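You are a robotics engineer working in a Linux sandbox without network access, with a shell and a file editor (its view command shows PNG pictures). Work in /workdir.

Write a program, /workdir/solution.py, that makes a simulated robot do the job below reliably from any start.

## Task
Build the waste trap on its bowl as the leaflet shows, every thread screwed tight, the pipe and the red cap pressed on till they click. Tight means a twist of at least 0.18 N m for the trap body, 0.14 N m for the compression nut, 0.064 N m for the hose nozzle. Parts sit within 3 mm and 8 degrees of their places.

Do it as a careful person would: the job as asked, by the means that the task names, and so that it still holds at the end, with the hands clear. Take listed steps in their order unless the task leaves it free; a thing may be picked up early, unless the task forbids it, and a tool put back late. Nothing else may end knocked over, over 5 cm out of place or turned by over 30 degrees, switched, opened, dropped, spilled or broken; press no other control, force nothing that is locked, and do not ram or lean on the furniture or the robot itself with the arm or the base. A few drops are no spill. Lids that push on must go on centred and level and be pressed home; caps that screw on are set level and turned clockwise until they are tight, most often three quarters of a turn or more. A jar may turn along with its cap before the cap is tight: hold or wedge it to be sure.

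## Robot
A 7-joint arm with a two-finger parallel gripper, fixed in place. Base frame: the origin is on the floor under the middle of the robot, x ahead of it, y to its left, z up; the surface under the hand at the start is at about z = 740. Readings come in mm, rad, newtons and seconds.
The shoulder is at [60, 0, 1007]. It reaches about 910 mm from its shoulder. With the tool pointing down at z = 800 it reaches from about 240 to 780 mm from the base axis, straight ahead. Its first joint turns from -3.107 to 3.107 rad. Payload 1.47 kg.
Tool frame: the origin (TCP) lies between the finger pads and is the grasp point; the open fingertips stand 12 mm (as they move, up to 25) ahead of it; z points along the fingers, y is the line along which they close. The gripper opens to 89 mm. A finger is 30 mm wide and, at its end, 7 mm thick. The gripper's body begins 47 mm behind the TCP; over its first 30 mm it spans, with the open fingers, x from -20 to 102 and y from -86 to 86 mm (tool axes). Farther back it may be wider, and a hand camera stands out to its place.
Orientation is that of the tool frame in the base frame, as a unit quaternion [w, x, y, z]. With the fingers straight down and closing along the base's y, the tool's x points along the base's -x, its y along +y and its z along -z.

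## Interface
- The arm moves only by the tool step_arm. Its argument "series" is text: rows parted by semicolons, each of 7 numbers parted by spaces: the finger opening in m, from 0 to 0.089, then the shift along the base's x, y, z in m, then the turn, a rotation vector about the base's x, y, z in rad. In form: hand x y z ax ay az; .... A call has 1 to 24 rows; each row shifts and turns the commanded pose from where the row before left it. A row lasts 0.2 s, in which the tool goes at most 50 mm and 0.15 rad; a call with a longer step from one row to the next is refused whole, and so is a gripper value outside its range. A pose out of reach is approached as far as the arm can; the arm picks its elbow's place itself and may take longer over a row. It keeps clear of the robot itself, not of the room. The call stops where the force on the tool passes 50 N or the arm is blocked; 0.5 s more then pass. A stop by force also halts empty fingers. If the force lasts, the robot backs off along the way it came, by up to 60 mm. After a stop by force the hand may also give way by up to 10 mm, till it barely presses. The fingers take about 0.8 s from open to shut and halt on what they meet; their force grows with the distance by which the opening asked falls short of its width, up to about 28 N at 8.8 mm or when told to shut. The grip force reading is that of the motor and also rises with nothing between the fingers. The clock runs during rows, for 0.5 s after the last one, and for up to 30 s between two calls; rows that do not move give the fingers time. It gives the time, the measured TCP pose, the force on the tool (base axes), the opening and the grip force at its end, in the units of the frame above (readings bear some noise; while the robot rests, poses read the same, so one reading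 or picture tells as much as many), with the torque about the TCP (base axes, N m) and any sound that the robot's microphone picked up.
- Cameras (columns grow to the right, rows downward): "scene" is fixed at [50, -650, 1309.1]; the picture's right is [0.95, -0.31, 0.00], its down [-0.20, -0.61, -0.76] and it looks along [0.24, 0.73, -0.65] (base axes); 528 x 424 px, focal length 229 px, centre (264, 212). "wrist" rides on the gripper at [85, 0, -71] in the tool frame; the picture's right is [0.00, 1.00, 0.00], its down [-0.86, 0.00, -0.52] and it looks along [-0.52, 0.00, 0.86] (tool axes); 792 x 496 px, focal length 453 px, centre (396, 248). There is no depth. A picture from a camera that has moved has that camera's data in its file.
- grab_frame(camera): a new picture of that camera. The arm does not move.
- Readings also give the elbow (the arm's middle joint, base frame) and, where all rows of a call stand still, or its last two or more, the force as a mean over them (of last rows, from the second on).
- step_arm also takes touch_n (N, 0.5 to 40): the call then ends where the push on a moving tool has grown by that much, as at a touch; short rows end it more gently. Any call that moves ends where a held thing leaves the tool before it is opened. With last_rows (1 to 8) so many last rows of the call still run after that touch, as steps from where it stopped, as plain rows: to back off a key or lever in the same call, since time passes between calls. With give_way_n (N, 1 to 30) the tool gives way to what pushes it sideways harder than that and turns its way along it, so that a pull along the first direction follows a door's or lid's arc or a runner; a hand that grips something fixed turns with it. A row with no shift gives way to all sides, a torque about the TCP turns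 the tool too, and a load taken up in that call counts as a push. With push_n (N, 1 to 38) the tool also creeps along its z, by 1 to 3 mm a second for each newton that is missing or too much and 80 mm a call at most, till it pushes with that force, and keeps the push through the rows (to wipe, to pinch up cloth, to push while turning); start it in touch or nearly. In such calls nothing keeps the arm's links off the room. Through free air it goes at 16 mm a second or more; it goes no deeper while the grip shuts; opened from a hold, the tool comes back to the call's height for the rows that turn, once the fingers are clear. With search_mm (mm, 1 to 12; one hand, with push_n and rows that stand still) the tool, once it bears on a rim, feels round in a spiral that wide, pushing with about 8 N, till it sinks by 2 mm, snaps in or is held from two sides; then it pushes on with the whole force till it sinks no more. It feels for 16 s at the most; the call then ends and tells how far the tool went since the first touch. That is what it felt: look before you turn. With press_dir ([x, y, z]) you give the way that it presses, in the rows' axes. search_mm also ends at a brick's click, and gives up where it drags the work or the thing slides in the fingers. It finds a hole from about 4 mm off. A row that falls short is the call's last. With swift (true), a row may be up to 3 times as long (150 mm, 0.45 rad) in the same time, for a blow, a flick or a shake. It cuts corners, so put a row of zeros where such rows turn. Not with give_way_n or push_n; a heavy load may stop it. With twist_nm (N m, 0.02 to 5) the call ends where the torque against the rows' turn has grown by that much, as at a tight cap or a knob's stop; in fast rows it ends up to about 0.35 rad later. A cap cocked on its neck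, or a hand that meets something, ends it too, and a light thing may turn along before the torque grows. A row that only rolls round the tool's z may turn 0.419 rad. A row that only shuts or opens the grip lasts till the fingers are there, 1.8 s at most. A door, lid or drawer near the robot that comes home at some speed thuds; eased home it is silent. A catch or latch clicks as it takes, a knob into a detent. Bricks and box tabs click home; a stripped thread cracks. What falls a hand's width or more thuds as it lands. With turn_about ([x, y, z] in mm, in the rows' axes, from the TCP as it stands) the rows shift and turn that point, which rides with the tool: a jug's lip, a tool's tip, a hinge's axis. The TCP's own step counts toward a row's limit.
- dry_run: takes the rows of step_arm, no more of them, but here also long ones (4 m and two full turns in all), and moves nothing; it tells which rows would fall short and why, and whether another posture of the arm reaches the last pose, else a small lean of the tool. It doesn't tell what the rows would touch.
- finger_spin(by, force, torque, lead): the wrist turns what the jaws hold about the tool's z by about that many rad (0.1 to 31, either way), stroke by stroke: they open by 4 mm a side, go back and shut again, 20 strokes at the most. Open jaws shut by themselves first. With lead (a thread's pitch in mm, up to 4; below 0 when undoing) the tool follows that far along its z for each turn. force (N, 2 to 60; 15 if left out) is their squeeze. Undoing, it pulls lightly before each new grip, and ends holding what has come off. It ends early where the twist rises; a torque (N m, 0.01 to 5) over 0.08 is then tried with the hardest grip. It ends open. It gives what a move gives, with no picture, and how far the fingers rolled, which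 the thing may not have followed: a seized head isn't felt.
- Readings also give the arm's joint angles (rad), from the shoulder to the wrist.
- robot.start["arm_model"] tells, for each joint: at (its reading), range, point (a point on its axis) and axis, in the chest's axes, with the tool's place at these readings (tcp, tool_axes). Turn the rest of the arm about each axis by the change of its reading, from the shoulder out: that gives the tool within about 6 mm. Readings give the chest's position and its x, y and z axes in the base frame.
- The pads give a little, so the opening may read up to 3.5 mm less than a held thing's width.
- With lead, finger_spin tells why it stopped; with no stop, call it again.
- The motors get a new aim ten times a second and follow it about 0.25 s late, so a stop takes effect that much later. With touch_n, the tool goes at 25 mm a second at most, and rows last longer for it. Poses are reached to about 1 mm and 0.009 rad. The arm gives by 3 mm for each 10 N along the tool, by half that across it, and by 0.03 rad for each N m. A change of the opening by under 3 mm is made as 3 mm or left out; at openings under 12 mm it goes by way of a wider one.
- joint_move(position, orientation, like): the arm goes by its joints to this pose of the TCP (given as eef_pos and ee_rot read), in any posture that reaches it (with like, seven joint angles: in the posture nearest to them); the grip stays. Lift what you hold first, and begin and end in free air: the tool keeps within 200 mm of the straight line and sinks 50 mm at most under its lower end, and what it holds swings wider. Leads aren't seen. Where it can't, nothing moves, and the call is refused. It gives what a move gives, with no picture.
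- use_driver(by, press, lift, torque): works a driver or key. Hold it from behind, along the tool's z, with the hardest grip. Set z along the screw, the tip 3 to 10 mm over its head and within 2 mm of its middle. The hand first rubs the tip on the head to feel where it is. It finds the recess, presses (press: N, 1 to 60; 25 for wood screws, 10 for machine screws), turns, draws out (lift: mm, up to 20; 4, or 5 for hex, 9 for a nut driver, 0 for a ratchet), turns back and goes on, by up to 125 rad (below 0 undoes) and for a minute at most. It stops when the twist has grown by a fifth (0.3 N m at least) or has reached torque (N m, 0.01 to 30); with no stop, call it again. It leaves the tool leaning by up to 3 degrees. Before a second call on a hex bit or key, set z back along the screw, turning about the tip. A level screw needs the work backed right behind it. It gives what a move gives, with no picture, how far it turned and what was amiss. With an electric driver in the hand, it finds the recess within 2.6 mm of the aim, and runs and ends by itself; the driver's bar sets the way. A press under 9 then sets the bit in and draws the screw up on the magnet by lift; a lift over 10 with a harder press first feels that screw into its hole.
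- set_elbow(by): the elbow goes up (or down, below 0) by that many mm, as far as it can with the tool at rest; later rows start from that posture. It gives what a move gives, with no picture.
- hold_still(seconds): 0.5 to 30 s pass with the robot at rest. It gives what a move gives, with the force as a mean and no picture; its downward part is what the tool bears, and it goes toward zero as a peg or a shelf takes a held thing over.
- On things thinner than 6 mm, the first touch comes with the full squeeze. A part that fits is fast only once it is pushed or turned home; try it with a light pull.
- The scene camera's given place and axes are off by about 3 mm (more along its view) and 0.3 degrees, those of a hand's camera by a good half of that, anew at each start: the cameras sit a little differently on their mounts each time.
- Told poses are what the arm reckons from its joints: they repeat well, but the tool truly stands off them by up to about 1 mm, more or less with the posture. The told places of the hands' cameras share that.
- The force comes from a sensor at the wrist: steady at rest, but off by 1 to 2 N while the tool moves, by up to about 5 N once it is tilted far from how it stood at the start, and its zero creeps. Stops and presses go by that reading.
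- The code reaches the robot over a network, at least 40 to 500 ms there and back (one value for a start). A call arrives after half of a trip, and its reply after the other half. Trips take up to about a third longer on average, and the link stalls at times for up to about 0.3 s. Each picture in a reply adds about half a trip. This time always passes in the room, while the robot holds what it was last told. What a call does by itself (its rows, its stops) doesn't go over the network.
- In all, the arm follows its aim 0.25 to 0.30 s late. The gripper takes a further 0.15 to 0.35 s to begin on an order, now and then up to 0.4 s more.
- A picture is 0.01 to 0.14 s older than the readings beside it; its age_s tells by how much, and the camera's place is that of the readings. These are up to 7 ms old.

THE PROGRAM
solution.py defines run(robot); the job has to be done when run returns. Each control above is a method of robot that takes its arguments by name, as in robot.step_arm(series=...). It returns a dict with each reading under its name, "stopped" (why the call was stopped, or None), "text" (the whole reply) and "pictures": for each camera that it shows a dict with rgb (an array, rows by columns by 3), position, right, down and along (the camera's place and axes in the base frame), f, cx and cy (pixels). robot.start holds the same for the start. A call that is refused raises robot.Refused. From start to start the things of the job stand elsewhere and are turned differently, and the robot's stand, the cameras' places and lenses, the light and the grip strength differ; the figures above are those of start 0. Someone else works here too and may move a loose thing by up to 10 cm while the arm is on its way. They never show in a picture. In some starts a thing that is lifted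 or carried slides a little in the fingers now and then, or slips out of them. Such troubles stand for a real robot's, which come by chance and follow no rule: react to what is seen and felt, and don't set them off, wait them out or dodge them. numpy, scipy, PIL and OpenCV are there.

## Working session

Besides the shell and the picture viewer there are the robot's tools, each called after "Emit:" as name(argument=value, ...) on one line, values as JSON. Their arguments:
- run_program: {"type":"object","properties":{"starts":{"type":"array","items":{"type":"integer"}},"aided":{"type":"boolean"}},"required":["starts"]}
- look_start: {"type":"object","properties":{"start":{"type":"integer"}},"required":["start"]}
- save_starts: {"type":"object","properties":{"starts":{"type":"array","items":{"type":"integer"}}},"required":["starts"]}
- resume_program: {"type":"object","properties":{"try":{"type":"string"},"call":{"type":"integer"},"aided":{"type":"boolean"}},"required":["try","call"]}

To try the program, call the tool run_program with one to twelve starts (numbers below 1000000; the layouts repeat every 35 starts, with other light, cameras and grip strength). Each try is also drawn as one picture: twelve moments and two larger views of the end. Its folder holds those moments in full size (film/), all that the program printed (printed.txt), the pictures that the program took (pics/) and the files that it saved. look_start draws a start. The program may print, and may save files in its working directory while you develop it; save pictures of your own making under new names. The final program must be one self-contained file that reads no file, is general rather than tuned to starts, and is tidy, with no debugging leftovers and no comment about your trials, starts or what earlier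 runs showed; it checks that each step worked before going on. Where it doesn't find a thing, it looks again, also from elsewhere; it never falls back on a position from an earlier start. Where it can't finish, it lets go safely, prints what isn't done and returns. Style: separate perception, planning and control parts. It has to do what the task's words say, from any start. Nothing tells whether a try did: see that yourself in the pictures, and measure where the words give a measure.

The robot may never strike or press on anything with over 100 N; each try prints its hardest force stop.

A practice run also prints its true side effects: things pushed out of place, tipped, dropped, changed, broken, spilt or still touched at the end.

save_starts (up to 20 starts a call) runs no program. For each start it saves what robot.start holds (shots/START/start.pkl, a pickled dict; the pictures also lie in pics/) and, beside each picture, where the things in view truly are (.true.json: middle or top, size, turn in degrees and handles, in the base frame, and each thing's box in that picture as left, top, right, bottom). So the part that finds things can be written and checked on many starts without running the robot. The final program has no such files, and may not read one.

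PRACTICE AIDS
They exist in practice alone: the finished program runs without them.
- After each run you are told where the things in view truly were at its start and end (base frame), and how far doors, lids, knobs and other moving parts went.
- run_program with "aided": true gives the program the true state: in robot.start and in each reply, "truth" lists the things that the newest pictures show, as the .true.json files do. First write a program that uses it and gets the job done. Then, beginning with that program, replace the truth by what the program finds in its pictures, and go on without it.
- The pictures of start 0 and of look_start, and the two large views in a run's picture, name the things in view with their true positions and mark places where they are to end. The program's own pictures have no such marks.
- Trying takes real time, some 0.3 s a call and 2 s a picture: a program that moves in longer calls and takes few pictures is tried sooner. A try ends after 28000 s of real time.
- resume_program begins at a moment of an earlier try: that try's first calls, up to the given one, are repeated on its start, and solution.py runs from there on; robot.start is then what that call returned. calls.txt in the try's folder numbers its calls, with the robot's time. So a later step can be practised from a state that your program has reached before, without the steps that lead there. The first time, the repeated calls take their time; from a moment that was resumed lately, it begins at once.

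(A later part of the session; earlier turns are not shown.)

```bash
cd /workdir; cat dev/src/26_parts.py dev/src/28_world.py dev/src/30_chain.py
```

```text
class Evidence:
    """Where a picture speaks for (+1) or against (-1) a part being there, and where it can't tell (0)."""

    def __init__(self, picture, part, covers, outline=None):
        self.picture, self.part = picture, part
        pixels = np.stack(np.meshgrid(*(np.arange(1.5, n, 4) for n in picture.size)), -1)
        eye, ends = picture.camera.p, picture.on_level(pixels, TABLE).reshape(-1, 3)
        blind = np.zeros(len(ends), bool) if outline is None else inside_by(outline, ends) < 4
        for shape, pose in covers:
            near = np.linalg.norm(np.cross(pose.apply(shape.middle) - eye, unit(ends - eye)), axis=1) < shape.radius + 2
            blind[near] |= shape.hides(pose.local(ends[near]), pose.local(eye))
        blind = cv2.dilate(blind.reshape(pixels.shape[:2]).astype(np.uint8), np.ones((3, 3), np.uint8))
        known = picture.free & (cv2.resize(blind, tuple(picture.size), interpolation=cv2.INTER_NEAREST) == 0)
        murky = (picture.tones.max(-1) < np.log(50)) | (picture.paints == Paint.BROWN) & (part.paint == Paint.RED)
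        self.signs = (np.where(picture.painted(part.paint), 1, np.where(murky, 0, -1)) * known).astype(np.float32)

    def field(self):
        """Distance from the painted patches (pixels, below 0 inside), its gradient, and the signs."""
        painted = cv2.medianBlur((self.signs > 0).astype(np.uint8), 3 if self.part.ring else 5)
        outside, inside = (cv2.distanceTransform(mask, cv2.DIST_L2, 5) for mask in (1 - painted, painted))
        distance = cv2.GaussianBlur(outside - inside, (0, 0), 1.0)
        return np.dstack([distance, *np.gradient(distance)[::-1], np.abs(self.signs)])

    def outline_equations(self, pose, reach):
        """Rows, misses and weights that draw the part's outline onto the border of the paint."""
        picture = self.picture
        points = pose.apply(self.part.shape.outline(pose.local(picture.camera.p), 2 * edge_spacing(picture, pose)))
        points = points[picture.shows(picture.project(points))]
        if not len(points):
            return np.zeros((0, 6)), np.zeros(0), np.zeros(0)
        pixels = picture.project(points)
        found = picture.sample(self.field, pixels[None])[0]
        distance, normals = found[:, 0], unit(found[:, 1:3])
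        known = picture.sample(self.field, (pixels - (distance[:, None] - 2) * normals)[None])[0, :, 3]
        pull, reach = edge_gradients(picture, points, normals), reach * self.scale(pose.p)
        return np.hstack([pull, np.cross(points - pose.p, pull)]), -distance, known * found[:, 3] / (reach ** 2 + distance ** 2)

    def scale(self, point):
        """Pixels to the mm at a point."""
        return self.picture.f / max(self.picture.camera.local(point)[2], 30)

    def patch(self, pixel, cell, cells):
        """The signs round a pixel, averaged on a square grid of so many cells."""
        side = int(round(cell * cells))
        move = np.array([[1, 0, (side - 1) / 2 - pixel[0]], [0, 1, (side - 1) / 2 - pixel[1]]])
        return cv2.resize(cv2.warpAffine(self.signs, move, (side, side)), (cells, cells), interpolation=cv2.INTER_AREA)

    def stencils(self, poses, pixel, fineness):
        """For each pose, weights on a grid round a pixel: positive on the part, negative next to it."""
        shape = self.part.shape
        spacing, cells = shape.radius / fineness, int(2.7 * fineness) + 6
        cell = spacing * self.scale(poses.apply([shape.middle])[:, 0].mean(0))
        pixels = self.picture.project(poses.apply(shape.cloud(0.8 * spacing)))
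        at = np.clip(((pixels - pixel) / cell + cells / 2).astype(int), 0, cells - 1)
        masks = np.zeros((len(poses), cells, cells), np.uint8)
        masks[np.arange(len(poses))[:, None], at[..., 1], at[..., 0]] = 1
        rim = np.ones((2 * (fineness // 7) + 1,) * 2, np.uint8)
        around = np.array([cv2.dilate(mask, rim) for mask in masks]) - masks
        inner, outer = (m / np.maximum(m.sum((1, 2), keepdims=True), 1) for m in (masks, around))
        return ((inner - outer) / 2).astype(np.float32), cell

    def agreement(self, pose):
        """How well the part's outline at this pose agrees (-1 to 1), and the share of it that could be judged."""
        pixel = self.picture.project(pose.apply(self.part.shape.middle))
        if np.any(np.abs(pixel - self.picture.centre) > self.picture.size):
            return 0.0, 0.0
        (stencil,), cell = self.stencils(Pose.stack([pose]), pixel, 40)
        patch = self.patch(pixel, cell, len(stencil))
        judged = np.sum(np.abs(stencil * patch))
        return np.sum(stencil * patch) / max(judged, 1e-6), judged

    def blobs(self):
        """Patches of the part's paint that are large enough: their middles and their reach, in pixels."""
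        shape, mask = self.part.shape, (self.signs > 0).astype(np.uint8)
        scale = self.picture.f / (self.picture.camera.p[2] - TABLE)
        width = np.ones((int(3.5 * scale) + 1,) * 2, np.uint8)
        mask = cv2.morphologyEx(mask, cv2.MORPH_CLOSE if self.part.ring else cv2.MORPH_OPEN, width)
        boxes = cv2.connectedComponentsWithStats(mask)[2][1:]
        least = (shape.radius * scale) ** 2 * (0.25 if self.part.ring else 0.5)
        return [(np.array([x + w / 2, y + h / 2]) - 0.5, max(w, h) / 2) for x, y, w, h, area in boxes if area > least]

    def guesses(self, pixel, reach):
        """Poses on the table whose outline fits best at a blob, the best first."""
        shape, turns = self.part.shape, rest_turns(self.part)
        points = shape.cloud(6) - shape.middle
        lift = -np.min(turns[:, 2] @ points.T, 1)
        found = []
        for floor in floors(self.part) if self.part.ring else [TABLE + SLAB / 2]:
            for first in range(0, len(turns), 200):
                R, heights = turns[first:first + 200], floor + lift[first:first + 200, None]
                poses = Pose(self.picture.on_level(pixel, heights) - R @ shape.middle, R)
                stencils, cell = self.stencils(poses, pixel, 14)
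                slack = int(np.clip(reach / cell - 6, 6, 60))
                patch = self.patch(pixel, cell, stencils.shape[1] + 2 * slack)
                for k, stencil in enumerate(stencils):
                    _, score, _, at = cv2.minMaxLoc(cv2.matchTemplate(patch, stencil, cv2.TM_CCORR))
                    found.append((score, R[k], heights[k], pixel + (np.array(at) - slack) * cell))
        found.sort(key=lambda item: -item[0])
        kept = []
        for score, R, height, middle in found[:400]:
            columns = [0, 2] if self.part.keyed else [2]
            if score > 0.25 and all(np.abs(R - other.R)[:, columns].max() > 0.4 for other in kept):
                kept.append(Pose(self.picture.on_level(middle, height) - R @ shape.middle, R))
        return kept[:12]


@functools.lru_cache(maxsize=None)
def rest_turns(part):
    """Rotations that cover all the ways in which a part may lie."""
    axes = []
    for tilt in deg(np.arange(0, 46 if part.ring else 181, 15)):
        count = max(1, int(round(2 * np.pi * np.sin(tilt) / deg(15))))
        axes.extend(np.sin(tilt) * heading(2 * np.pi * np.arange(count) / count) + np.cos(tilt) * UP)
    rolls = yawed(deg(np.arange(0, 360, 18 if part.keyed else 360)))
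    return np.concatenate([swing(UP, axis) @ rolls for axis in axes])


@dataclass
class Sighting:
    pose: Pose
    outline: float      # agreement of the outline with the paint
    sharpness: float    # share of the edges that were found
    merit: float        # for choosing among sightings of one part

    @property
    def good(self):
        return self.outline > 0.5 and self.sharpness > 0.25


ROUGH = doubt((15, 15, 10), (0.3, 0.3, 0.3))
CLOSE = doubt((2, 2, 2), (0.06, 0.06, 0.06))
SEATED = doubt((1.5, 1.5, 1), (0.01, 0.01, 0.06))
LEVEL = doubt((4, 4, 0.4), (1e-4, 1e-4, 0.1))


def floors(part):
    """The heights at which a part may stand: table, board, and for a ring its peg."""
    return TABLE + np.array([0, SLAB, PEG] if part.ring else [0, SLAB])


def draw_in(guess, evidences, firmness):
    """Moves a rough guess till its outline lies on the border of the paint."""
    pose = guess
    for reach in (6, 5, 4, 3, 2, 1.5, 1, 1):
        found = [evidence.outline_equations(pose, reach) for evidence in evidences]
        pose = fit_step(pose, guess, firmness, *(np.concatenate(column) for column in zip(*found)))
    return pose


def appraise(part, guess, evidences, covers, firmness, reaches=(4, 3, 2, 1.5)):
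    """Fits a part's edges from a close guess, and tells how well the pictures bear the result out."""
    pictures = [evidence.picture for evidence in evidences]
    pose, sharpness = refine(part.shape, guess, pictures, firmness, reaches, covers)
    agreement, judged = np.array([evidence.agreement(pose) for evidence in evidences]).T
    outline = np.sum(agreement * judged) / max(judged.sum(), 0.45 * len(evidences))
    weights = np.concatenate([edge_equations(picture, part.shape, pose, 1.5, covers)[2] for picture in pictures])
    rims = sum(2 * np.pi * part.shape.radius / edge_spacing(picture, pose) for picture in pictures)
    return Sighting(pose, outline, sharpness, outline + 0.4 * np.sum(weights - 0.3) / rims)


def alike(part, a, b, within):
    columns = [0, 2] if part.keyed else [2]
    return np.abs(a.R - b.R)[:, columns].max() < within and np.linalg.norm(a.p - b.p) < 40 * within


def sightings_from(part, guesses, evidences, covers, world):
    """Works rough guesses out. One that stands nearly on end is also tried squarely on each floor."""
    shape, drawn = part.shape, []
    for guess in guesses:
        pose = draw_in(guess, evidences, ROUGH)
        if not any(alike(part, pose, other, 0.08) for other in drawn):
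            drawn.append(pose)
    found = [appraise(part, pose, evidences, covers, CLOSE) for pose in drawn]
    best = max(found, key=lambda sighting: sighting.outline, default=None)
    if best is not None and abs(best.pose.axis[2]) > 0.75 and part is not INLET:
        centre, points = best.pose.apply(shape.middle), best.pose.apply(shape.cloud(6))
        propped = world.from_slab_edges(points).min() < 3 or clearance(points, world.obstacles(part)) < 3
        for floor, axis in itertools.product(floors(part), (UP,) if part.ring else (UP, -UP)):
            R = swing(best.pose.axis, axis) @ best.pose.R
            guess = Pose([*centre[:2], floor + shape.height / 2] - R @ shape.middle, R)
            found.append(appraise(part, draw_in(guess, evidences, LEVEL), evidences, covers, LEVEL))
            found[-1].merit += 0.05 if propped else 0.2
    for sighting in found:
        gap = world.gap(part, sighting.pose)
        sighting.merit -= 0.03 * max(abs(gap) - 2, 0) * (gap < 0 or not part.ring)
    return [sighting for sighting in found if sighting.good and -8 < world.gap(part, sighting.pose) < 25]


def search(part, pictures, world):
    """Looks for a loose part all over some pictures. Gives the best sighting, or None."""
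    covers, last = world.covers(part), world.loose.get(part)
    evidences = [Evidence(picture, part, covers, world.outline) for picture in pictures]
    blobs = [(evidence, *blob) for evidence in evidences for blob in evidence.blobs()]

    def cut(evidence, pixel, reach):
        """How badly the frame, the fingers and other things cut into the view of a blob."""
        seen = np.abs(evidence.patch(pixel, max(reach, 8) / 3, 8)).mean()
        return 1 - seen + 0.1 * np.linalg.norm(pixel - evidence.picture.centre) / evidence.picture.f

    done, sightings = [], []
    for evidence, pixel, reach in sorted(blobs, key=lambda blob: cut(*blob)):
        place = evidence.picture.on_level(pixel, TABLE + 25)
        if any(flat_distance(place, other) < part.shape.radius + 10 for other in done):
            continue
        done.append(place)
        views = sorted((e for e in evidences if e.picture.shows(e.picture.project(place))),
                       key=lambda e: cut(e, e.picture.project(place), reach))[:3] or [evidence]
        near = [(shape, pose) for shape, pose in covers if flat_distance(pose.p, place) < shape.radius + 120]
        known = [last] if last is not None and flat_distance(last.p, place) < 1.5 * part.shape.radius + 15 else []
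        sightings += sightings_from(part, known + evidence.guesses(pixel, reach), views, near, world)
    return max(sightings, key=lambda sighting: sighting.merit, default=None)


def read_hold(part, hold, tool, picture):
    """How a part truly sits in the fingers. Flat pads let it slide and turn between them, but no more."""
    guess, sideways = tool @ hold, tool.R[:, 1]
    axes = np.column_stack([unit(np.cross(sideways, guess.axis)), unit(sideways - guess.axis * (sideways @ guess.axis)), guess.axis])
    firmness = doubt((2, 1.5, 1.5), (0.1, 0.1, 0.1), axes) if part.ring else doubt((2.5, 0.25, 2), (0.005, 0.06, 0.1), axes)
    fits = [refine(part.shape, guess.shifted(axes @ [x, 0, z]), [picture], firmness, (10, 7, 5, 3, 2, 1.5))
            for x, z in ((0, 0), (-3.5, 0), (3.5, 0), (0, -3.5), (0, 3.5))]
    pose, _ = max(fits, key=lambda fit: fit[1] - 0.004 * np.linalg.norm(fit[0].p - guess.p))
    return tool.inverse() @ pose


class World:
    """What is known to be on the table."""

    def __init__(self):
        self.lens = Lens()
        self.outline = None     # corners of the table top
        self.boards = []        # pairs of shape and pose: the boards and their pegs
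        self.leaflet = []       # likewise
        self.stand = None
        self.built = {}         # parts on the trap, with their poses in the stand's frame
        self.loose = {}         # other parts, with their poses

    def tower(self):
        return [(BOWL, self.stand), (LUG, self.stand)] + [(part.shape, self.stand @ pose) for part, pose in self.built.items()]

    def slabs(self):
        """The flat things on which parts may stand."""
        return [thing for thing in self.boards if thing[0] is BOARD] + [(PLATE, self.stand)]

    def overhangs(self, points):
        """How far points lie outside each slab, seen from above."""
        return np.array([np.max(np.abs(pose.local(points))[..., :2] - shape.pieces[0].half[:2], -1) for shape, pose in self.slabs()])

    def floor(self, points):
        return TABLE + SLAB * (self.overhangs(points).min(0) < 0)

    def from_slab_edges(self, points):
        return np.abs(self.overhangs(points)).min(0)

    def gap(self, part, pose):
        """How far a part is over the table and the slabs."""
        points = pose.apply(part.shape.cloud(6))
        return min(clearance(points, self.slabs()), points[:, 2].min() - TABLE)

    def covers(self, but=None):
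        """The things that may hide a part, or be taken for one."""
        return self.leaflet + self.tower() + [(part.shape, pose) for part, pose in self.loose.items() if part is not but]

    def obstacles(self, but=None):
        return self.covers(but) + [thing for thing in self.boards if thing[0] is not BOARD]

    def top(self):
        """A height that nothing but the leaflet stands over, not even a part that has been lost from sight."""
        tops = [pose.apply(shape.cloud(8))[:, 2].max() for shape, pose in self.covers()[len(self.leaflet):]]
        return max(*tops, TABLE + SLAB + 2 * PIPE.radius)

    def whole(self):
        """The stand and the trap so far as one shape."""
        return joined((STAND, Pose()), *((part.shape, pose) for part, pose in self.built.items() if not part.ring))

    def host(self):
        """The upper end of the trap so far as one shape, and the pose of its frame in the stand's."""
        rigid = [part for part in self.built if not part.ring]
        if not rigid:
            return STAND, Pose()
        base = [part for part in rigid if part.keyed][-1]
        frame = self.built[base]
        return joined(*((part.shape, frame.inverse() @ self.built[part]) for part in rigid[rigid.index(base):])), frame

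    def seat(self, part):
        """Where a part belongs. The nozzle and the cap go by the pipe as it truly stands."""
        if INLET in self.built and part is not INLET:
            return self.stand @ self.built[INLET] @ INLET.seat.inverse() @ part.seat
        return self.stand @ part.seat

    def branches(self):
        return [pose.apply(piece.cloud(8)) for part, pose in self.built.items() for piece in part.shape.pieces[1:]]

    def read_layout(self, pictures, opening):
        """Finds the table, the boards, the stand and the leaflet in a survey, and sets the camera right by them."""
        self.lens.balance(pictures)
        centre = np.mean([picture.camera.p for picture in pictures], 0)
        raised, ground = (Ground(pictures, height, centre, 900) for height in (TABLE + SLAB, TABLE))
        boards, stand = find_boards(pictures, raised), find_stand(pictures, raised, self.branches())
        if stand is None:
            return False
        self.boards, self.stand = boards, stand
        *slabs, (_, self.stand) = calibrate(self.lens, pictures, self.slabs(), opening)
        self.boards = [(shape, Pose([*slabs[k // 2][1].p[:2], TABLE], pose.R)) for k, (shape, pose) in enumerate(boards)]
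        self.stand.p[2] = TABLE
        self.outline = find_table(ground, self.slabs())
        leaflet = find_leaflet(pictures, ground, self.outline)
        self.leaflet = self.leaflet if leaflet is None else [(LEAFLET, leaflet)]
        return True

    def read_parts(self, pictures, parts):
        """Finds loose parts afresh, the large ones first so that no small one is seen in them."""
        for part in parts:
            self.loose.pop(part, None)
        for part in sorted(parts, key=lambda part: (part.ring, -part.shape.radius)):
            sighting = search(part, pictures, self)
            if sighting:
                self.loose[part] = sighting.pose

    def read_stand(self, pictures):
        """Finds the stand anew in pictures taken round its last place."""
        stand = find_stand(pictures, Ground(pictures, TABLE + SLAB, self.stand.p, 300), self.branches())
        if stand is None:
            return False
        stand, sharpness = refine(self.whole(), stand, pictures, doubt((3, 3, 1), (1e-4, 1e-4, 0.03)), (6, 4, 3, 2, 1.5))
        if sharpness > 0.25:
            self.stand = stand
        return sharpness > 0.25

    def track_stand(self, pictures, covers):
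        """Follows the stand through a small shift, going by the top of the trap in the end. False if it isn't there."""
        if self.stand_has_moved(pictures):
            return False
        firmness = doubt((3, 3, 0.5), (1e-4, 1e-4, 0.03))
        stand, sharpness = refine(self.whole(), self.stand, pictures, firmness, (10, 7, 5, 3, 2), covers)
        if sharpness < 0.2:
            return False
        shape, frame = self.host()
        top = refine(shape, stand @ frame, pictures, doubt((0.7, 0.7, 0.3), (1e-4, 1e-4, 1e-3)), (3, 2, 1.5), covers)[0]
        self.stand = top @ frame.inverse()
        return True

    def recheck(self, part, picture):
        """A loose part's pose as mended by one close picture, or None if it doesn't show there."""
        covers, pose = self.covers(part), self.loose[part]
        firmness = doubt((1.5, 1.5, 0.4), (1e-4, 1e-4, 0.03)) if pose.tilt % np.pi < 1e-2 else doubt((1.5, 1.5, 1), (0.02,) * 3)
        evidence = Evidence(picture, part, covers, self.outline)
        pose, sharpness = refine(part.shape, pose, [picture], firmness, (8, 6, 4, 3, 2, 1.5), covers)
        agreement, judged = evidence.agreement(pose)
        if judged > 0.25 and agreement < 0.35:
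            return None
        self.loose[part] = pose if sharpness > 0.2 else self.loose[part]
        return self.loose[part]

    def read_built(self, part, pose, pictures):
        """The pose in the stand's frame of a part on the trap, given where it should be, or None."""
        fit, sharpness = refine(part.shape, self.stand @ pose, pictures, CLOSE, (6, 4, 3, 2, 1.5), self.tower())
        return self.stand.inverse() @ fit if sharpness > 0.2 else None

    def stand_has_moved(self, pictures):
        """Whether the pictures show table where the stand's plate should be."""
        points, bare = self.stand.apply(Block((-64, 64), (-64, 64), (SLAB, SLAB + 0.1)).cloud(8)), []
        for picture in pictures:
            pixels = picture.project(points)
            u, v = np.round(pixels[picture.shows(pixels)]).astype(int).T
            bare.extend(picture.paints[v, u] == Paint.CLOTH)
        return np.sum(bare) > 8 + 0.02 * len(bare)

    def moved_parts(self, pictures, but):
        """The loose parts that the pictures should show in their places, but don't."""
        moved = []
        for part, pose in self.loose.items():
            if part is not but:
                verdicts = [Evidence(picture, part, self.covers(part), self.outline).agreement(pose) for picture in pictures]
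                agreements = [agreement for agreement, judged in verdicts if judged > 0.5]
                if agreements and max(agreements) < 0.3:
                    moved.append(part)
        return moved


# ======================================================================================
# Planning
# ======================================================================================

class Chain:
    """The arm's kinematics, for many postures at once."""

    JOINT_MARGIN = 0.07
    EASE = np.array([0, 0, 1.0, 0, 0.5, 0, 0])      # joints that are best kept near zero

    def __init__(self, start):
        model = start['arm_model']
        chest = Pose(start['chest position'], np.array(start['chest axes']).T)
        self.at = np.array(model['at'])
        self.low, self.high = np.array(model['range']).T
        self.points = chest.apply(model['point'])
        self.axes = unit(np.array(model['axis']) @ chest.R.T)
        tool_axes = Rotation.from_matrix(np.array(model['tool_axes']).T).as_matrix()
        self.tool = chest @ Pose(model['tcp'], tool_axes)
        self.shoulder = self.points[1]

    def forward(self, q):
        """The tool's poses, and a point and the direction of each joint's axis."""
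        q = np.atleast_2d(q)
        R, t = np.tile(np.eye(3), (len(q), 1, 1)), np.zeros((len(q), 3))
        points, axes = np.empty((len(q), 7, 3)), np.empty((len(q), 7, 3))
        for i, (point, axis) in enumerate(zip(self.points, self.axes)):
            points[:, i], axes[:, i] = R @ point + t, R @ axis
            cross = np.cross(np.eye(3), axis)
            angle = (q[:, i] - self.at[i])[:, None, None]
            R = R @ (np.eye(3) + np.sin(angle) * cross + (1 - np.cos(angle)) * (cross @ cross))
            t = points[:, i] - R @ point
        return Pose(t, R) @ self.tool, points, axes

    def seed(self, goals):
        """Elbow-up postures that face the goals, with the last joint rolled to suit."""
        q = np.tile([0, 0.4, 0, 1.7, 0, 1.0, 0], (len(goals), 1))
        q[:, 0] = bearing(goals.p - 200 * goals.axis - self.shoulder)
        have = self.forward(q)[0].R
        relative = np.swapaxes(have, 1, 2) @ goals.R
        q[:, 6] = np.arctan2(relative[:, 1, 0] - relative[:, 0, 1], relative[:, 0, 0] + relative[:, 1, 1])
        return q

    def solve(self, goals, q=None, rounds=30):
        """Postures for a batch of tool poses, and which of them are truly reached.

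        Without q the easiest posture is sought; with q, the one that follows on from it.
        """
        free = q is None
        q = self.seed(goals) if free else np.array(np.broadcast_to(q, (len(goals), 7)))
        for k in range(rounds + 1):
            tool, points, axes = self.forward(q)
            miss = np.hstack([(goals.p - tool.p) / 300, turn_vector(goals.R @ np.swapaxes(tool.R, 1, 2))])
            if k == rounds:
                break
            J = np.concatenate([np.cross(axes, tool.p[:, None] - points) / 300, axes], 2).swapaxes(1, 2)
            ease = -0.3 * self.EASE * q if free and k < rounds - 6 else np.zeros_like(q)
            wanted = miss - np.einsum('nij,nj->ni', J, ease)
            gram = J @ J.swapaxes(1, 2) + 0.002 * np.eye(6)
            step = ease + np.einsum('nij,ni->nj', J, np.linalg.solve(gram, wanted[..., None])[..., 0])
            q = q + step * np.minimum(1, 0.4 / np.maximum(np.abs(step).max(1, keepdims=True), 1e-9))
            q[:, :6] = np.clip(q[:, :6], self.low[:6], self.high[:6])
        if free:
            q[:, 6] = wrap(q[:, 6])
        inside = np.all((q > self.low + self.JOINT_MARGIN) & (q < self.high - self.JOINT_MARGIN), 1)
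        return q, inside & (np.abs(miss).max(1) < 0.002) & (self.stretch(points) < 0.99)

    def yielding(self, q):
        """The way in which the TCP yields to an upward force, for each mm that it rises."""
        tool, points, axes = self.forward(q)
        J = np.cross(axes[0], tool.p - points[0])
        return J.T @ J[:, 2] / (J[:, 2] @ J[:, 2])

    @staticmethod
    def stretch(points):
        """How far the wrist is from the shoulder, as a share of the most."""
        upper = np.linalg.norm(points[:, 3] - points[:, 1], axis=1)
        fore = np.linalg.norm(points[:, 4] - points[:, 3], axis=1)
        return np.linalg.norm(points[:, 4] - points[:, 1], axis=1) / (upper + fore)
```

```bash
cd /workdir; cat dev/wrap.py dev/build.py; ls runs; cat solution.py; cat dev/viz.py dev/mont.py dev/lg.sh
```

```text
"""dev wrapper: logging, picture saving, checkpoints"""
import sys, os, pickle, time, functools, traceback, importlib.util
os.environ.setdefault('OMP_NUM_THREADS','1'); os.environ.setdefault('OPENBLAS_NUM_THREADS','1')
import numpy as np, cv2
cv2.setNumThreads(1)
import trap
from trap import *
np.set_printoptions(precision=1,suppress=True,linewidth=200)
LOG=open('log.txt','a'); S=dict(n=0,pic=0,t=0,depth=0,truth={},fresh={})
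TN={'red cap':'blanking cap'}
def say(*a): print(*a,file=LOG,flush=True)
def fmt(x):
    if isinstance(x,Pose):
        if x.p.ndim>1: return f'poses{len(x)}'
        return f'<{x.p} t{np.degrees(x.tilt):.1f} y{np.degrees(x.yaw):.1f}>'
    if isinstance(x,Part): return x.name
    if isinstance(x,Grasp): return f'G(w{x.width:.0f}/{x.opening:.0f} {fmt(x.hold)})'
    if isinstance(x,Transfer): return f'T({fmt(x.grasp)} rest {fmt(x.rest)})'
    if isinstance(x,Picture): return f'pic{x.k}'
    if isinstance(x,Sighting): return f'S({fmt(x.pose)} o{x.outline:.2f} s{x.sharpness:.2f} m{x.merit:.2f})'
    if isinstance(x,(list,tuple)): return '['+' '.join(fmt(y) for y in x[:4])+(' ..' if len(x)>4 else '')+']'
    if isinstance(x,(float,np.floating)): return f'{x:.3g}'
    if isinstance(x,(np.ndarray,int,str,bool,np.bool_,type(None))): return str(x)
    return ''
def tr(name):
    t=S['truth'].get(TN.get(name,name))
    return f"true@{S['pic']-S['fresh'][t['name']]}:{t['centre']} t{t['tilt']} y{t['yaw']} z{t['foot_top_z']}" if t else ''
def traced(owner,name,before=False):
    f=getattr(owner,name)
    @functools.wraps(f)
    def g(*a,**k):
        args=' '.join(fmt(x) for x in a).strip(); pad='  '*S['depth']; c=time.process_time()
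        if before: say(f"== {pad}{name}({args}) #{S['n']} t={S['t']:.0f}")
        S['depth']+=1
        try: r=f(*a,**k)
        except Setback as e: say(f'== {pad}{name} SETBACK {e}'); raise
        finally: S['depth']-=1
        part=next((x for x in a if isinstance(x,Part)),None); extra=tr(part.name) if part and name in TRUE else ''
        P=r.pose if isinstance(r,Sighting) else r
        if extra and isinstance(P,Pose) and name in('search','recheck'): extra=f'mid{P.apply(part.shape.middle)} '+extra
        if name=='track_stand' or name=='read_stand': extra=fmt(a[0].stand)+tr('trap bowl stand')
        c=time.process_time()-c
        if not before or r is not None: say(f"== {pad}{name}{'' if before else '('+args+')'} -> {fmt(r)} {extra}"+(f' cpu{c:.0f}' if c>3 and not before else ''))
        return r
    setattr(owner,name,g)
TRUE=('search','recheck','read_built','read_hold','sight_on_trap')
SKIP=('t','eef_pos','ee_rot','force','mean force','wrist_torque','grip_width','finger_force','joint angles','elbow','chest position','chest axes',"joints allow a turn about the tool's z of")
def install():
    call=Arm.call
    def logged(self,control,**k):
        r=call(self,control,**k); S['n']+=1; S['t']=r.get('t',S['t'])
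        for t in r.get('truth') or []: S['truth'][t['name']]=t; S['fresh'][t['name']]=S['pic']+(control=='grab_frame')
        if control!='grab_frame':
            extra=[l[:70] for l in r['text'].split('\n') if l.split(':')[0] not in SKIP]
            rows=k.get('series',''); opt={a:b for a,b in k.items() if a not in('series','position','orientation','like')}
            say(f"#{S['n']} {control[:5]}{rows.count(';')+1 if rows else ''} {opt or ''} p={self.pose.p} tl={np.degrees(angle_between(self.pose.axis,-UP)):.1f} j7={self.q[6]:.2f} F={self.force} T={r['wrist_torque']} w={self.width}/{self.opening:.0f} ff={r['finger_force']}",extra or '')
        if 'heard' in r['text']: say('== HEARD',[l for l in r['text'].split('\n') if 'heard' in l],f"#{S['n']}")
        return r
    Arm.call=logged
    init=Picture.__init__
    def pic(self,frame,lens,tool,opening,*a):
        init(self,frame,lens,tool,opening,*a); S['pic']+=1; self.k=S['pic']
        pickle.dump(dict({a:b for a,b in frame.items() if a!='rgb'},png=cv2.imencode('.jpg',frame['rgb'],[1,97,cv2.IMWRITE_JPEG_SAMPLING_FACTOR,cv2.IMWRITE_JPEG_SAMPLING_FACTOR_444])[1],tool=(tool.p,tool.R),w=opening,n=S['n'],
            truth=dict(S['truth']),fresh=dict(S['fresh']),state=state(S['job'])),open(f'p{self.k:03d}.pk','wb'))
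    Picture.__init__=pic
    for o,names,before in BEFORE:
        for n in names.split():
            if hasattr(o,n): traced(o,n,before)
    fit=Job.fit
    def fit2(self,part):
        if part in self.world.built: return True
        if S.get('stop')==part.name: return False
        pickle.dump((S['n'],S['pic'],state(self)),open(f"ck{PARTS.index(part)}.pk",'wb')); say(f"== ======== {part.name} call {S['n']} cpu {time.process_time():.0f}")
        return fit(self,part)
    Job.fit=fit2
    rec=Job.recover
    def rec2(self,*a):
        S['setbacks']=S.get('setbacks',0)+1
        if S['setbacks']>S['most']: raise Abort
        return rec(self,*a)
    Job.recover=rec2
    sv=Scout.survey
    def sv2(self):
        if self.surveys>=S['surveys']: raise Abort
        return sv(self)
    Scout.survey=sv2
class Abort(Exception): pass
BEFORE=[(Job,'pick put_down hover set_on regrasp thumb finish recover',True),(Scout,'survey locate find_stand inspect',True),(Hand,'screw',True),
        (Hand,'close_on set_down press touch_down tighten',False),(Job,'sight_on_trap',False),(Planner,'transfer free_roll',False),(World,'read_layout read_stand track_stand recheck read_built',False),(trap,'search read_hold',False)]
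def state(job):
    w=job.world; nm={id(v):k for k,v in vars(trap).items() if isinstance(v,Shape)}; P=lambda p: None if p is None else (p.p,p.R); g=job.hand.grasp
    return dict(mount=P(w.lens.mount),cast=w.lens.cast,offsets=list(w.lens.offsets),outline=w.outline,boards=[(nm[id(a)],P(b)) for a,b in w.boards],leaflet=[P(b) for a,b in w.leaflet],stand=P(w.stand),
        built={p.name:P(v) for p,v in w.built.items()},loose={p.name:P(v) for p,v in w.loose.items()},grasp=g and (g.part.name,P(g.hold),g.width,g.opening))
def restore(w,d):
    by={p.name:p for p in PARTS}; P=lambda p: None if p is None else Pose(*p)
    w.lens.mount,w.lens.cast,w.lens.offsets,w.outline=P(d['mount']),d['cast'],list(d['offsets']),d['outline']
    w.boards=[(getattr(trap,n),P(p)) for n,p in d['boards']]; w.leaflet=[(LEAFLET,P(p)) for p in d['leaflet']]; w.stand=P(d['stand'])
    w.built={by[n]:P(p) for n,p in d['built'].items()}; w.loose={by[n]:P(p) for n,p in d['loose'].items()}
    return d['grasp'] and Grasp(by[d['grasp'][0]],P(d['grasp'][1]),*d['grasp'][2:])
def go(robot,resume=None,stop=None,most=1,surveys=2):
    install(); S.update(stop=stop,most=most,surveys=surveys)
    if 'arm_model' not in robot.start or 'eef_pos' not in robot.start:
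        base=pickle.load(open('/workdir/shots/8/start.pkl','rb'))
        if 'eef_pos' not in robot.start: robot.start=dict(robot.hold_still(seconds=0.5))
        robot.start={**robot.start,'arm_model':base['arm_model']}
    job=S['job']=Job(robot)
    if resume:
        S['n'],S['pic'],d=pickle.load(open(resume,'rb')); job.hand.grasp=restore(job.world,d)
    try: job.run()
    except Abort: say('== ABORT'); print('ABORT')
    except Exception: say('== CRASH',traceback.format_exc()); print('CRASH')
    say(f"== END t={S['t']:.0f} cpu={time.process_time():.0f}")
import glob,sys
src=''.join(open(f).read() for f in sorted(glob.glob('/workdir/dev/src/*.py')))
open('/workdir/dev/trap.py','w').write(src)
if len(sys.argv)>1: open('/workdir/solution.py','w').write(src)
002_start1
004_start8
005_start8
006_start8
007_start0
007_start14
007_start18
008_start12
008_start14
009_start12
009_start14
009_start7
010_start12
010_start14
010_start7
011_start12
011_start14
011_start7
011_start8
012_start12
012_start14
012_start8
013_start12
013_start14
013_start8
014_start12
014_start14
014_start7
014_start8
015_start12
015_start14
015_start7
015_start8
016_start8
017_start14
018_start12
019_start14
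020_start12
021_start12
022_start14
023_start14
024_start12
025_start0
025_start1
025_start16
025_start18
025_start19
025_start2
025_start23
025_start27
025_start28
025_start3
025_start5
025_start6
026_start14
026_start8
027_start8
028_start12
028_start14
028_start8
import sys; sys.path.insert(0,'/workdir/dev')
import wrap
def run(robot): wrap.go(robot,most=0)
import pickle
from trap import *
from mont import mont
np.set_printoptions(precision=2,suppress=True,linewidth=200)
def load(f): return pickle.load(open(f,'rb'))
def overlay(pic,items,size=280,z=2,centre=None,flip=False,sp=1.0):
    pts=[]
    for sh,pose in items:
        p,_,_=sh.edges(pose.local(pic.camera.p),sp); pts.append((pic.project(pose.apply(p)),np.ones(len(p),bool)))
    allp=np.vstack([p for p,o in pts]) if pts else np.zeros((0,2))
    c=(allp.min(0)+allp.max(0))/2 if centre is None else np.array(centre,float)
    if size is None: size=max(40,np.ptp(allp,axis=0).max()*1.15); z=z/size
    n=int(round(size*z)); M=np.array([[z,0,n/2-c[0]*z],[0,z,n/2-c[1]*z]])
    im=cv2.warpAffine(np.ascontiguousarray(pic.rgb[:,:,::-1]),M,(n,n),flags=cv2.INTER_CUBIC)
    for p,o in pts:
        for (x,y),oo in zip(p@M[:,:2].T+M[:,2],o):
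            if abs(x)<1e4 and abs(y)<1e4: cv2.circle(im,(int(x*8),int(y*8)),7,(0,0,255) if oo else (0,200,0),-1,cv2.LINE_AA,3)
    return np.ascontiguousarray(im[::-1,::-1]) if flip else im
import sys, cv2, numpy as np
def mont(files, cols, out, scale=1.0, labels=None):
    ims=[cv2.imread(f) if isinstance(f,str) else f for f in files]
    ims=[cv2.resize(i,None,fx=scale,fy=scale,interpolation=cv2.INTER_AREA if scale<1 else cv2.INTER_CUBIC) for i in ims]
    h=max(i.shape[0] for i in ims); w=max(i.shape[1] for i in ims)
    rows=(len(ims)+cols-1)//cols
    M=np.zeros((rows*h,cols*w,3),np.uint8)
    for k,i in enumerate(ims):
        r,c=divmod(k,cols); M[r*h:r*h+i.shape[0],c*w:c*w+i.shape[1]]=i
        if labels is not None: cv2.putText(M,str(labels[k]),(c*w+3,r*h+16),0,0.55,(0,255,255),2)
    cv2.imwrite(out,M)
if __name__=='__main__':
    out,cols,scale=sys.argv[1],int(sys.argv[2]),float(sys.argv[3])
    fs=sys.argv[4:]
    mont(fs,cols,out,scale,[f.split('/')[-1][:-4] for f in fs])
grep == $1/log.txt | sed "s/; the commanded pose is now the measured one//; s/the force on the tool changed by as much as was asked/touch/; s/; the commanded pose now lies on the row's line, as far along as the tool got//" | cut -c1-${2:-230}
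```

```bash
cd /workdir; ls runs/024_start12 runs/023_start14 | head -40; grep -n -i -B2 -A22 "flat" runs/024_start12/printed.txt | cut -c1-220 | head -70; grep -n -A40 "======== flat" runs/028_start12/log.txt | cut -c1-230 | tail -22
```

```text
runs/023_start14:
calls.txt
film
film.png
g0.pkl
g1.pkl
g2.pkl
g3.pkl
g4.pkl
g5.pkl
g6.pkl
g7.pkl
g8.pkl
log.txt
pics
printed.txt
solution.py
x.pkl

runs/024_start12:
calls.txt
film
film.png
log.txt
pics
printed.txt
push.pk
solution.py
x.pkl
633-#496 joint  p=[529.1  76.6 980.4] tl=8.9 j7=1.18 F=[ 0.  -0.1  1.4] T=[0.0, 0.06, -0.01] w=88.9/89 ff=0.0 
634-#497 joint  p=[528.8  76.9 923.7] tl=8.9 j7=1.16 F=[-0.1  0.   1.3] T=[-0.01, 0.04, -0.01] w=88.9/89 ff=0.1 
635-#498 step_1  p=[529.1  76.7 924.5] tl=8.9 j7=1.16 F=[-0.1  0.1  1.3] T=[-0.02, 0.05, -0.01] w=88.9/89 ff=0.0 
636-==   search(flat washer [pic66 pic67]) -> S(<[542.9 101.5 766.4] t0.0 y-4.7> o0.89 s0.66 m1.32) mid[542.9 101.5 768.4] true@0:[544.0, 102.0, 768.0] t0 y-41.0 z[766.0, 770.0]
637-== locate -> <[542.9 101.5 766.4] t0.0 y-4.7> 
638-== transfer(flat washer <[542.9 101.5 766.4] t0.0 y-4.7>) -> T(G(w12/18 <[ -0.  -16.2  27.7] t180.0 y15.0>) rest None) 
639-== pick(G(w12/18 <[ -0.  -16.2  27.7] t180.0 y15.0>)) #499 t=807
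640-#500 step_1  p=[529.1  76.7 924.4] tl=8.9 j7=1.16 F=[-0.1  0.1  1.3] T=[-0.02, 0.03, -0.01] w=18.5/18 ff=0.1 
641-#501 joint  p=[546.   85.5 844.2] tl=0.3 j7=-0.01 F=[-0.1  0.1  1.3] T=[0.0, 0.0, -0.01] w=18.5/18 ff=0.1 
642-#502 step_1  p=[545.9  85.5 844.4] tl=0.3 j7=-0.01 F=[-0.   0.1  1.3] T=[0.0, 0.02, -0.01] w=18.5/18 ff=0.1 
643-==   recheck(flat washer pic68) -> <[543.4 101.6 766.1] t0.0 y-4.7> mid[543.4 101.6 768.1] true@0:[544.0, 102.0, 768.0] t0 y-41.0 z[766.0, 770.0]
644-#504 step_5  p=[546.3  85.3 801.9] tl=0.3 j7=-0.01 F=[-0.1  0.   1.5] T=[0.01, 0.01, -0.02] w=18.5/18 ff=0.0 
645-#505 step_16 {'touch_n': 1.5} p=[546.3  85.6 793.5] tl=0.2 j7=-0.01 F=[-0.1  0.   1.6] T=[0.01, 0.02, -0.01] w=18.5/18 ff=0.1 ['stopped in row 13: the force on the tool changed by as much as was ask']
646-#506 step_1  p=[546.3  85.6 793.5] tl=0.3 j7=-0.01 F=[-0.2  0.   1.4] T=[0.0, 0.01, -0.01] w=18.5/18 ff=0.1 
647-#507 step_1  p=[546.3  85.5 794.6] tl=0.3 j7=-0.01 F=[-0.2 -0.   1.2] T=[0.03, 0.0, -0.01] w=6.4/7 ff=0.1 
648-#508 step_1  p=[546.3  85.5 794.6] tl=0.3 j7=-0.01 F=[-0.1 -0.1  1.2] T=[0.01, -0.01, -0.01] w=17.6/18 ff=0.1 
649-#509 step_4  p=[546.2  85.6 805.9] tl=0.3 j7=-0.01 F=[0.  0.1 1.1] T=[-0.02, 0.02, -0.01] w=17.6/18 ff=0.1 
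650-#510 step_2  p=[546.   85.3 844.3] tl=0.3 j7=-0.01 F=[0.  0.1 1.2] T=[0.0, 0.02, -0.01] w=17.6/18 ff=0.1 
651-==   close_on SETBACK the fingers missed the flat washer
652-== pick SETBACK the fingers missed the flat washer
653-== ABORT
654-== END t=826 cpu=72
```

```bash
cd /workdir; grep -n -A45 "======== sealing" runs/028_start8/log.txt | cut -c1-210 | tail -16; grep -n "pick(" -A14 runs/028_start12/log.txt | head -16 | cut -c1-210;  grep -n "pick(" -A14 runs/028_start8/log.txt | head -16 | cut -c1-210
```

```text
31-==     search(hose nozzle [pic1 pic2 pic3 pic4 ..]) -> S(<[610.3  84.4 752. ] t0.0 y11.0> o0.82 s0.60 m1.31) mid[610.3  84.4 769. ] true@0:[609.0, 84.0, 769.0] t0 y-46.0 z[752.0, 786.0]
32-==     search(red cap [pic1 pic2 pic3 pic4 ..]) -> S(<[553.8 326.  752. ] t0.0 y-0.9> o0.99 s0.83 m1.34) mid[553.8 326.  758.5] true@1:[553.0, 325.0, 758.0] t0 y-112.0 z[752.0, 765.0]
33-==     search(sealing ring [pic1 pic2 pic3 pic4 ..]) -> S(<[162.6 489.7 765.4] t0.0 y-1.1> o0.81 s0.67 m1.53) mid[162.7 489.7 767.4] true@0:[162.0, 489.0, 768.0] t0 y-41.0 z[766.0, 770.0]
34-==     search(flat washer [pic1 pic2 pic3 pic4 ..]) -> S(<[520.4  72.8 766.3] t0.0 y11.8> o0.89 s0.78 m1.44) mid[520.4  72.8 768.3] true@0:[520.0, 72.0, 768.0] t0 y-49.0 z[766.0, 770.0]
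35-==     search(compression washer [pic1 pic2 pic3 pic4 ..]) -> S(<[ 86.9 555.5 766.1] t0.0 y3.1> o0.95 s0.60 m1.53) mid[ 86.9 555.5 769.6] true@0:[87.0, 555.0, 769.0] t0 y-41.0 z[766.0, 773.0]
36-#35 joint  p=[172.6 539.3 935. ] tl=10.7 j7=0.01 F=[0.1 0.1 0.4] T=[-0.03, 0.01, 0.02] w=88.7/89 ff=0.0 
37-#36 joint  p=[173.3 538.8 916.6] tl=10.7 j7=0.01 F=[0.  0.  0.4] T=[-0.01, 0.01, 0.01] w=88.7/89 ff=0.1 
38-#37 step_1  p=[173.2 538.6 916.1] tl=10.7 j7=0.01 F=[ 0.  -0.2  0.3] T=[0.02, 0.01, 0.01] w=88.7/89 ff=0.1 
39-#39 joint  p=[172.7 538.3 934.8] tl=10.6 j7=0.01 F=[-0.1 -0.2  0.1] T=[0.01, 0.0, 0.0] w=88.7/89 ff=0.1 
40-#40 joint  p=[180.  468.1 940.7] tl=9.0 j7=1.17 F=[-0.2 -0.3  0.3] T=[0.03, -0.03, 0.0] w=88.7/89 ff=0.1 
41-#41 joint  p=[179.9 467.9 921.8] tl=8.8 j7=1.16 F=[-0.2  0.1  0. ] T=[-0.01, -0.02, 0.02] w=88.7/89 ff=0.0 
42-#42 step_1  p=[179.8 467.9 922. ] tl=8.8 j7=1.16 F=[-0.1 -0.1  0. ] T=[0.02, -0.02, 0.02] w=88.7/89 ff=0.0 
43-==   search(sealing ring [pic12 pic13]) -> S(<[162.7 489.6 765.4] t0.0 y1.0> o0.83 s0.57 m1.37) mid[162.9 489.6 767.4] true@0:[162.0, 489.0, 768.0] t0 y-41.0 z[766.0, 770.0]
44-== locate -> <[162.7 489.6 765.4] t0.0 y1.0> 
45-== transfer(sealing ring <[162.7 489.6 765.4] t0.0 y1.0>) -> T(G(w10/15 <[  0.  -21.2  34.8] t158.0 y106.1>) rest None) 
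46-== pick(G(w10/15 <[  0.  -21.2  34.8] t158.0 y106.1>)) #43 t=77
45:== pick(G(w10/15 <[-0.  21.2 34.8] t158.0 y73.9>)) #42 t=88
46-#43 step_1  p=[-16.7 555.4 914.4] tl=16.1 j7=-0.81 F=[-0.1  0.2  0.2] T=[-0.07, 0.0, -0.01] w=15.2/15 ff=0.0 
47-#44 joint  p=[-14.3 588.8 836.5] tl=22.0 j7=0.61 F=[-0.2  0.2  0.3] T=[-0.06, 0.0, -0.01] w=15.2/15 ff=0.0 
48-#45 step_1  p=[-13.9 588.9 836.3] tl=22.0 j7=0.61 F=[0.  0.3 0.3] T=[-0.07, 0.01, -0.01] w=15.2/15 ff=0.1 
49-==   recheck(sealing ring pic14) -> <[ 36.8 577.6 765.2] t0.0 y2.1> mid[ 36.9 577.6 767.2] true@0:[36.0, 578.0, 768.0] t0 y-59.0 z[766.0, 770.0]
50-#47 step_5  p=[  4.9 584.5 797.2] tl=22.0 j7=0.62 F=[0.  0.1 0.4] T=[-0.05, 0.03, -0.01] w=15.2/15 ff=0.0 
51-#48 step_15 {'touch_n': 1.5} p=[  4.6 584.8 788.1] tl=22.0 j7=0.62 F=[-0.1  0.   1.2] T=[-0.05, 0.02, -0.01] w=15.2/15 ff=0.1 ['stopped in row 13: the force on the tool changed by as much as was ask']
52-#49 step_1  p=[  4.7 584.8 788.1] tl=22.0 j7=0.62 F=[0.  0.3 0.7] T=[-0.06, 0.02, -0.01] w=15.2/15 ff=0.1 
53-#50 step_1  p=[  4.6 584.9 789.5] tl=22.1 j7=0.62 F=[0.  0.3 0.9] T=[-0.06, -0.03, -0.02] w=7.7/4 ff=7.2 
54-==   close_on(G(w10/15 <[-0.  21.2 34.8] t158.0 y73.9>) <[ 36.8 577.6 765.2] t0.0 y2.1>) -> None 
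55-#51 step_8  p=[  4.5 584.5 818.9] tl=22.0 j7=0.61 F=[0.  0.2 0.2] T=[-0.06, 0.02, -0.02] w=7.7/4 ff=7.0 
56-#52 step_1  p=[  4.4 585.1 829.2] tl=22.0 j7=0.60 F=[-0.1  0.1  0.3] T=[-0.04, 0.0, 0.0] w=7.7/4 ff=6.1 
57-#53 step_1  p=[  4.5 584.9 829. ] tl=22.0 j7=0.60 F=[-0.1  0.1  0.2] T=[-0.03, 0.01, 0.0] w=7.7/4 ff=7.1 
58-==   read_hold(sealing ring <[-0.  21.2 34.8] t158.0 y73.9> <[  4.5 584.9 829. ] t158.0 y77.2> pic15) -> <[ 1.2 21.  34. ] t158.2 y73.9> true@0:[37.0, 578.0, 807.0] t1 y-59.0 z[805.0, 810.0]
59-== set_on() #54 t=109
--
46:== pick(G(w10/15 <[  0.  -21.2  34.8] t158.0 y106.1>)) #43 t=77
47-#44 step_1  p=[179.8 467.9 922. ] tl=8.8 j7=1.16 F=[-0.1 -0.1  0. ] T=[0.03, -0.04, 0.01] w=15.0/15 ff=0.1 
48-#45 joint  p=[178.8 468.3 946.8] tl=8.8 j7=1.17 F=[-0.2 -0.4  0.2] T=[0.05, -0.02, 0.0] w=15.0/15 ff=0.0 
49-#46 joint  p=[212.5 503.6 949. ] tl=21.9 j7=-0.74 F=[ 0.  -0.2  0.1] T=[0.03, -0.01, 0.0] w=15.0/15 ff=0.2 
50-#47 joint  p=[211.9 503.8 836.4] tl=22.0 j7=-0.81 F=[ 0.  -0.2 -0.1] T=[0.01, 0.01, 0.01] w=15.0/15 ff=0.1 
51-#48 step_1  p=[212.1 504.2 836. ] tl=21.8 j7=-0.81 F=[ 0.  -0.1  0.3] T=[0.01, -0.03, 0.02] w=15.0/15 ff=0.1 
52-==   recheck(sealing ring pic14) -> <[162.2 489.9 765.5] t0.0 y1.0> mid[162.3 489.9 767.5] true@0:[162.0, 489.0, 768.0] t0 y-41.0 z[766.0, 770.0]
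53-#50 step_5  p=[193.2 499.1 797.6] tl=21.9 j7=-0.81 F=[-0.1 -0.1  0. ] T=[0.01, -0.01, 0.01] w=15.0/15 ff=0.0 
54-#51 step_16 {'touch_n': 1.5} p=[193.5 499.3 788.4] tl=22.0 j7=-0.82 F=[ 0.  -0.3  0.8] T=[0.01, 0.0, 0.01] w=15.0/15 ff=0.0 ['stopped in row 15: the force on the tool changed by as much as was ask']
55-#52 step_1  p=[193.5 499.3 788.4] tl=21.8 j7=-0.82 F=[-0.1 -0.2  0.5] T=[0.01, -0.01, 0.01] w=15.0/15 ff=0.3 
56-#53 step_1  p=[193.7 499.6 789.5] tl=21.8 j7=-0.82 F=[ 0.  -0.2  0.4] T=[0.02, -0.04, 0.0] w=8.2/4 ff=10.1 
57-==   close_on(G(w10/15 <[  0.  -21.2  34.8] t158.0 y106.1>) <[162.2 489.9 765.5] t0.0 y1.0>) -> None 
58-#54 step_8  p=[193.2 499.  808.8] tl=21.8 j7=-0.81 F=[-0.1 -0.3  0.3] T=[0.05, -0.02, -0.01] w=3.7/4 ff=0.0 ['stopped in row 6: the held thing left the tool; the commanded pose is ']
59-#55 step_1  p=[193.9 499.  819.2] tl=21.8 j7=-0.80 F=[ 0.1 -0.2  0.1] T=[0.02, 0.02, 0.0] w=3.7/4 ff=0.0 
60-== pick SETBACK the sealing ring left the fingers
```

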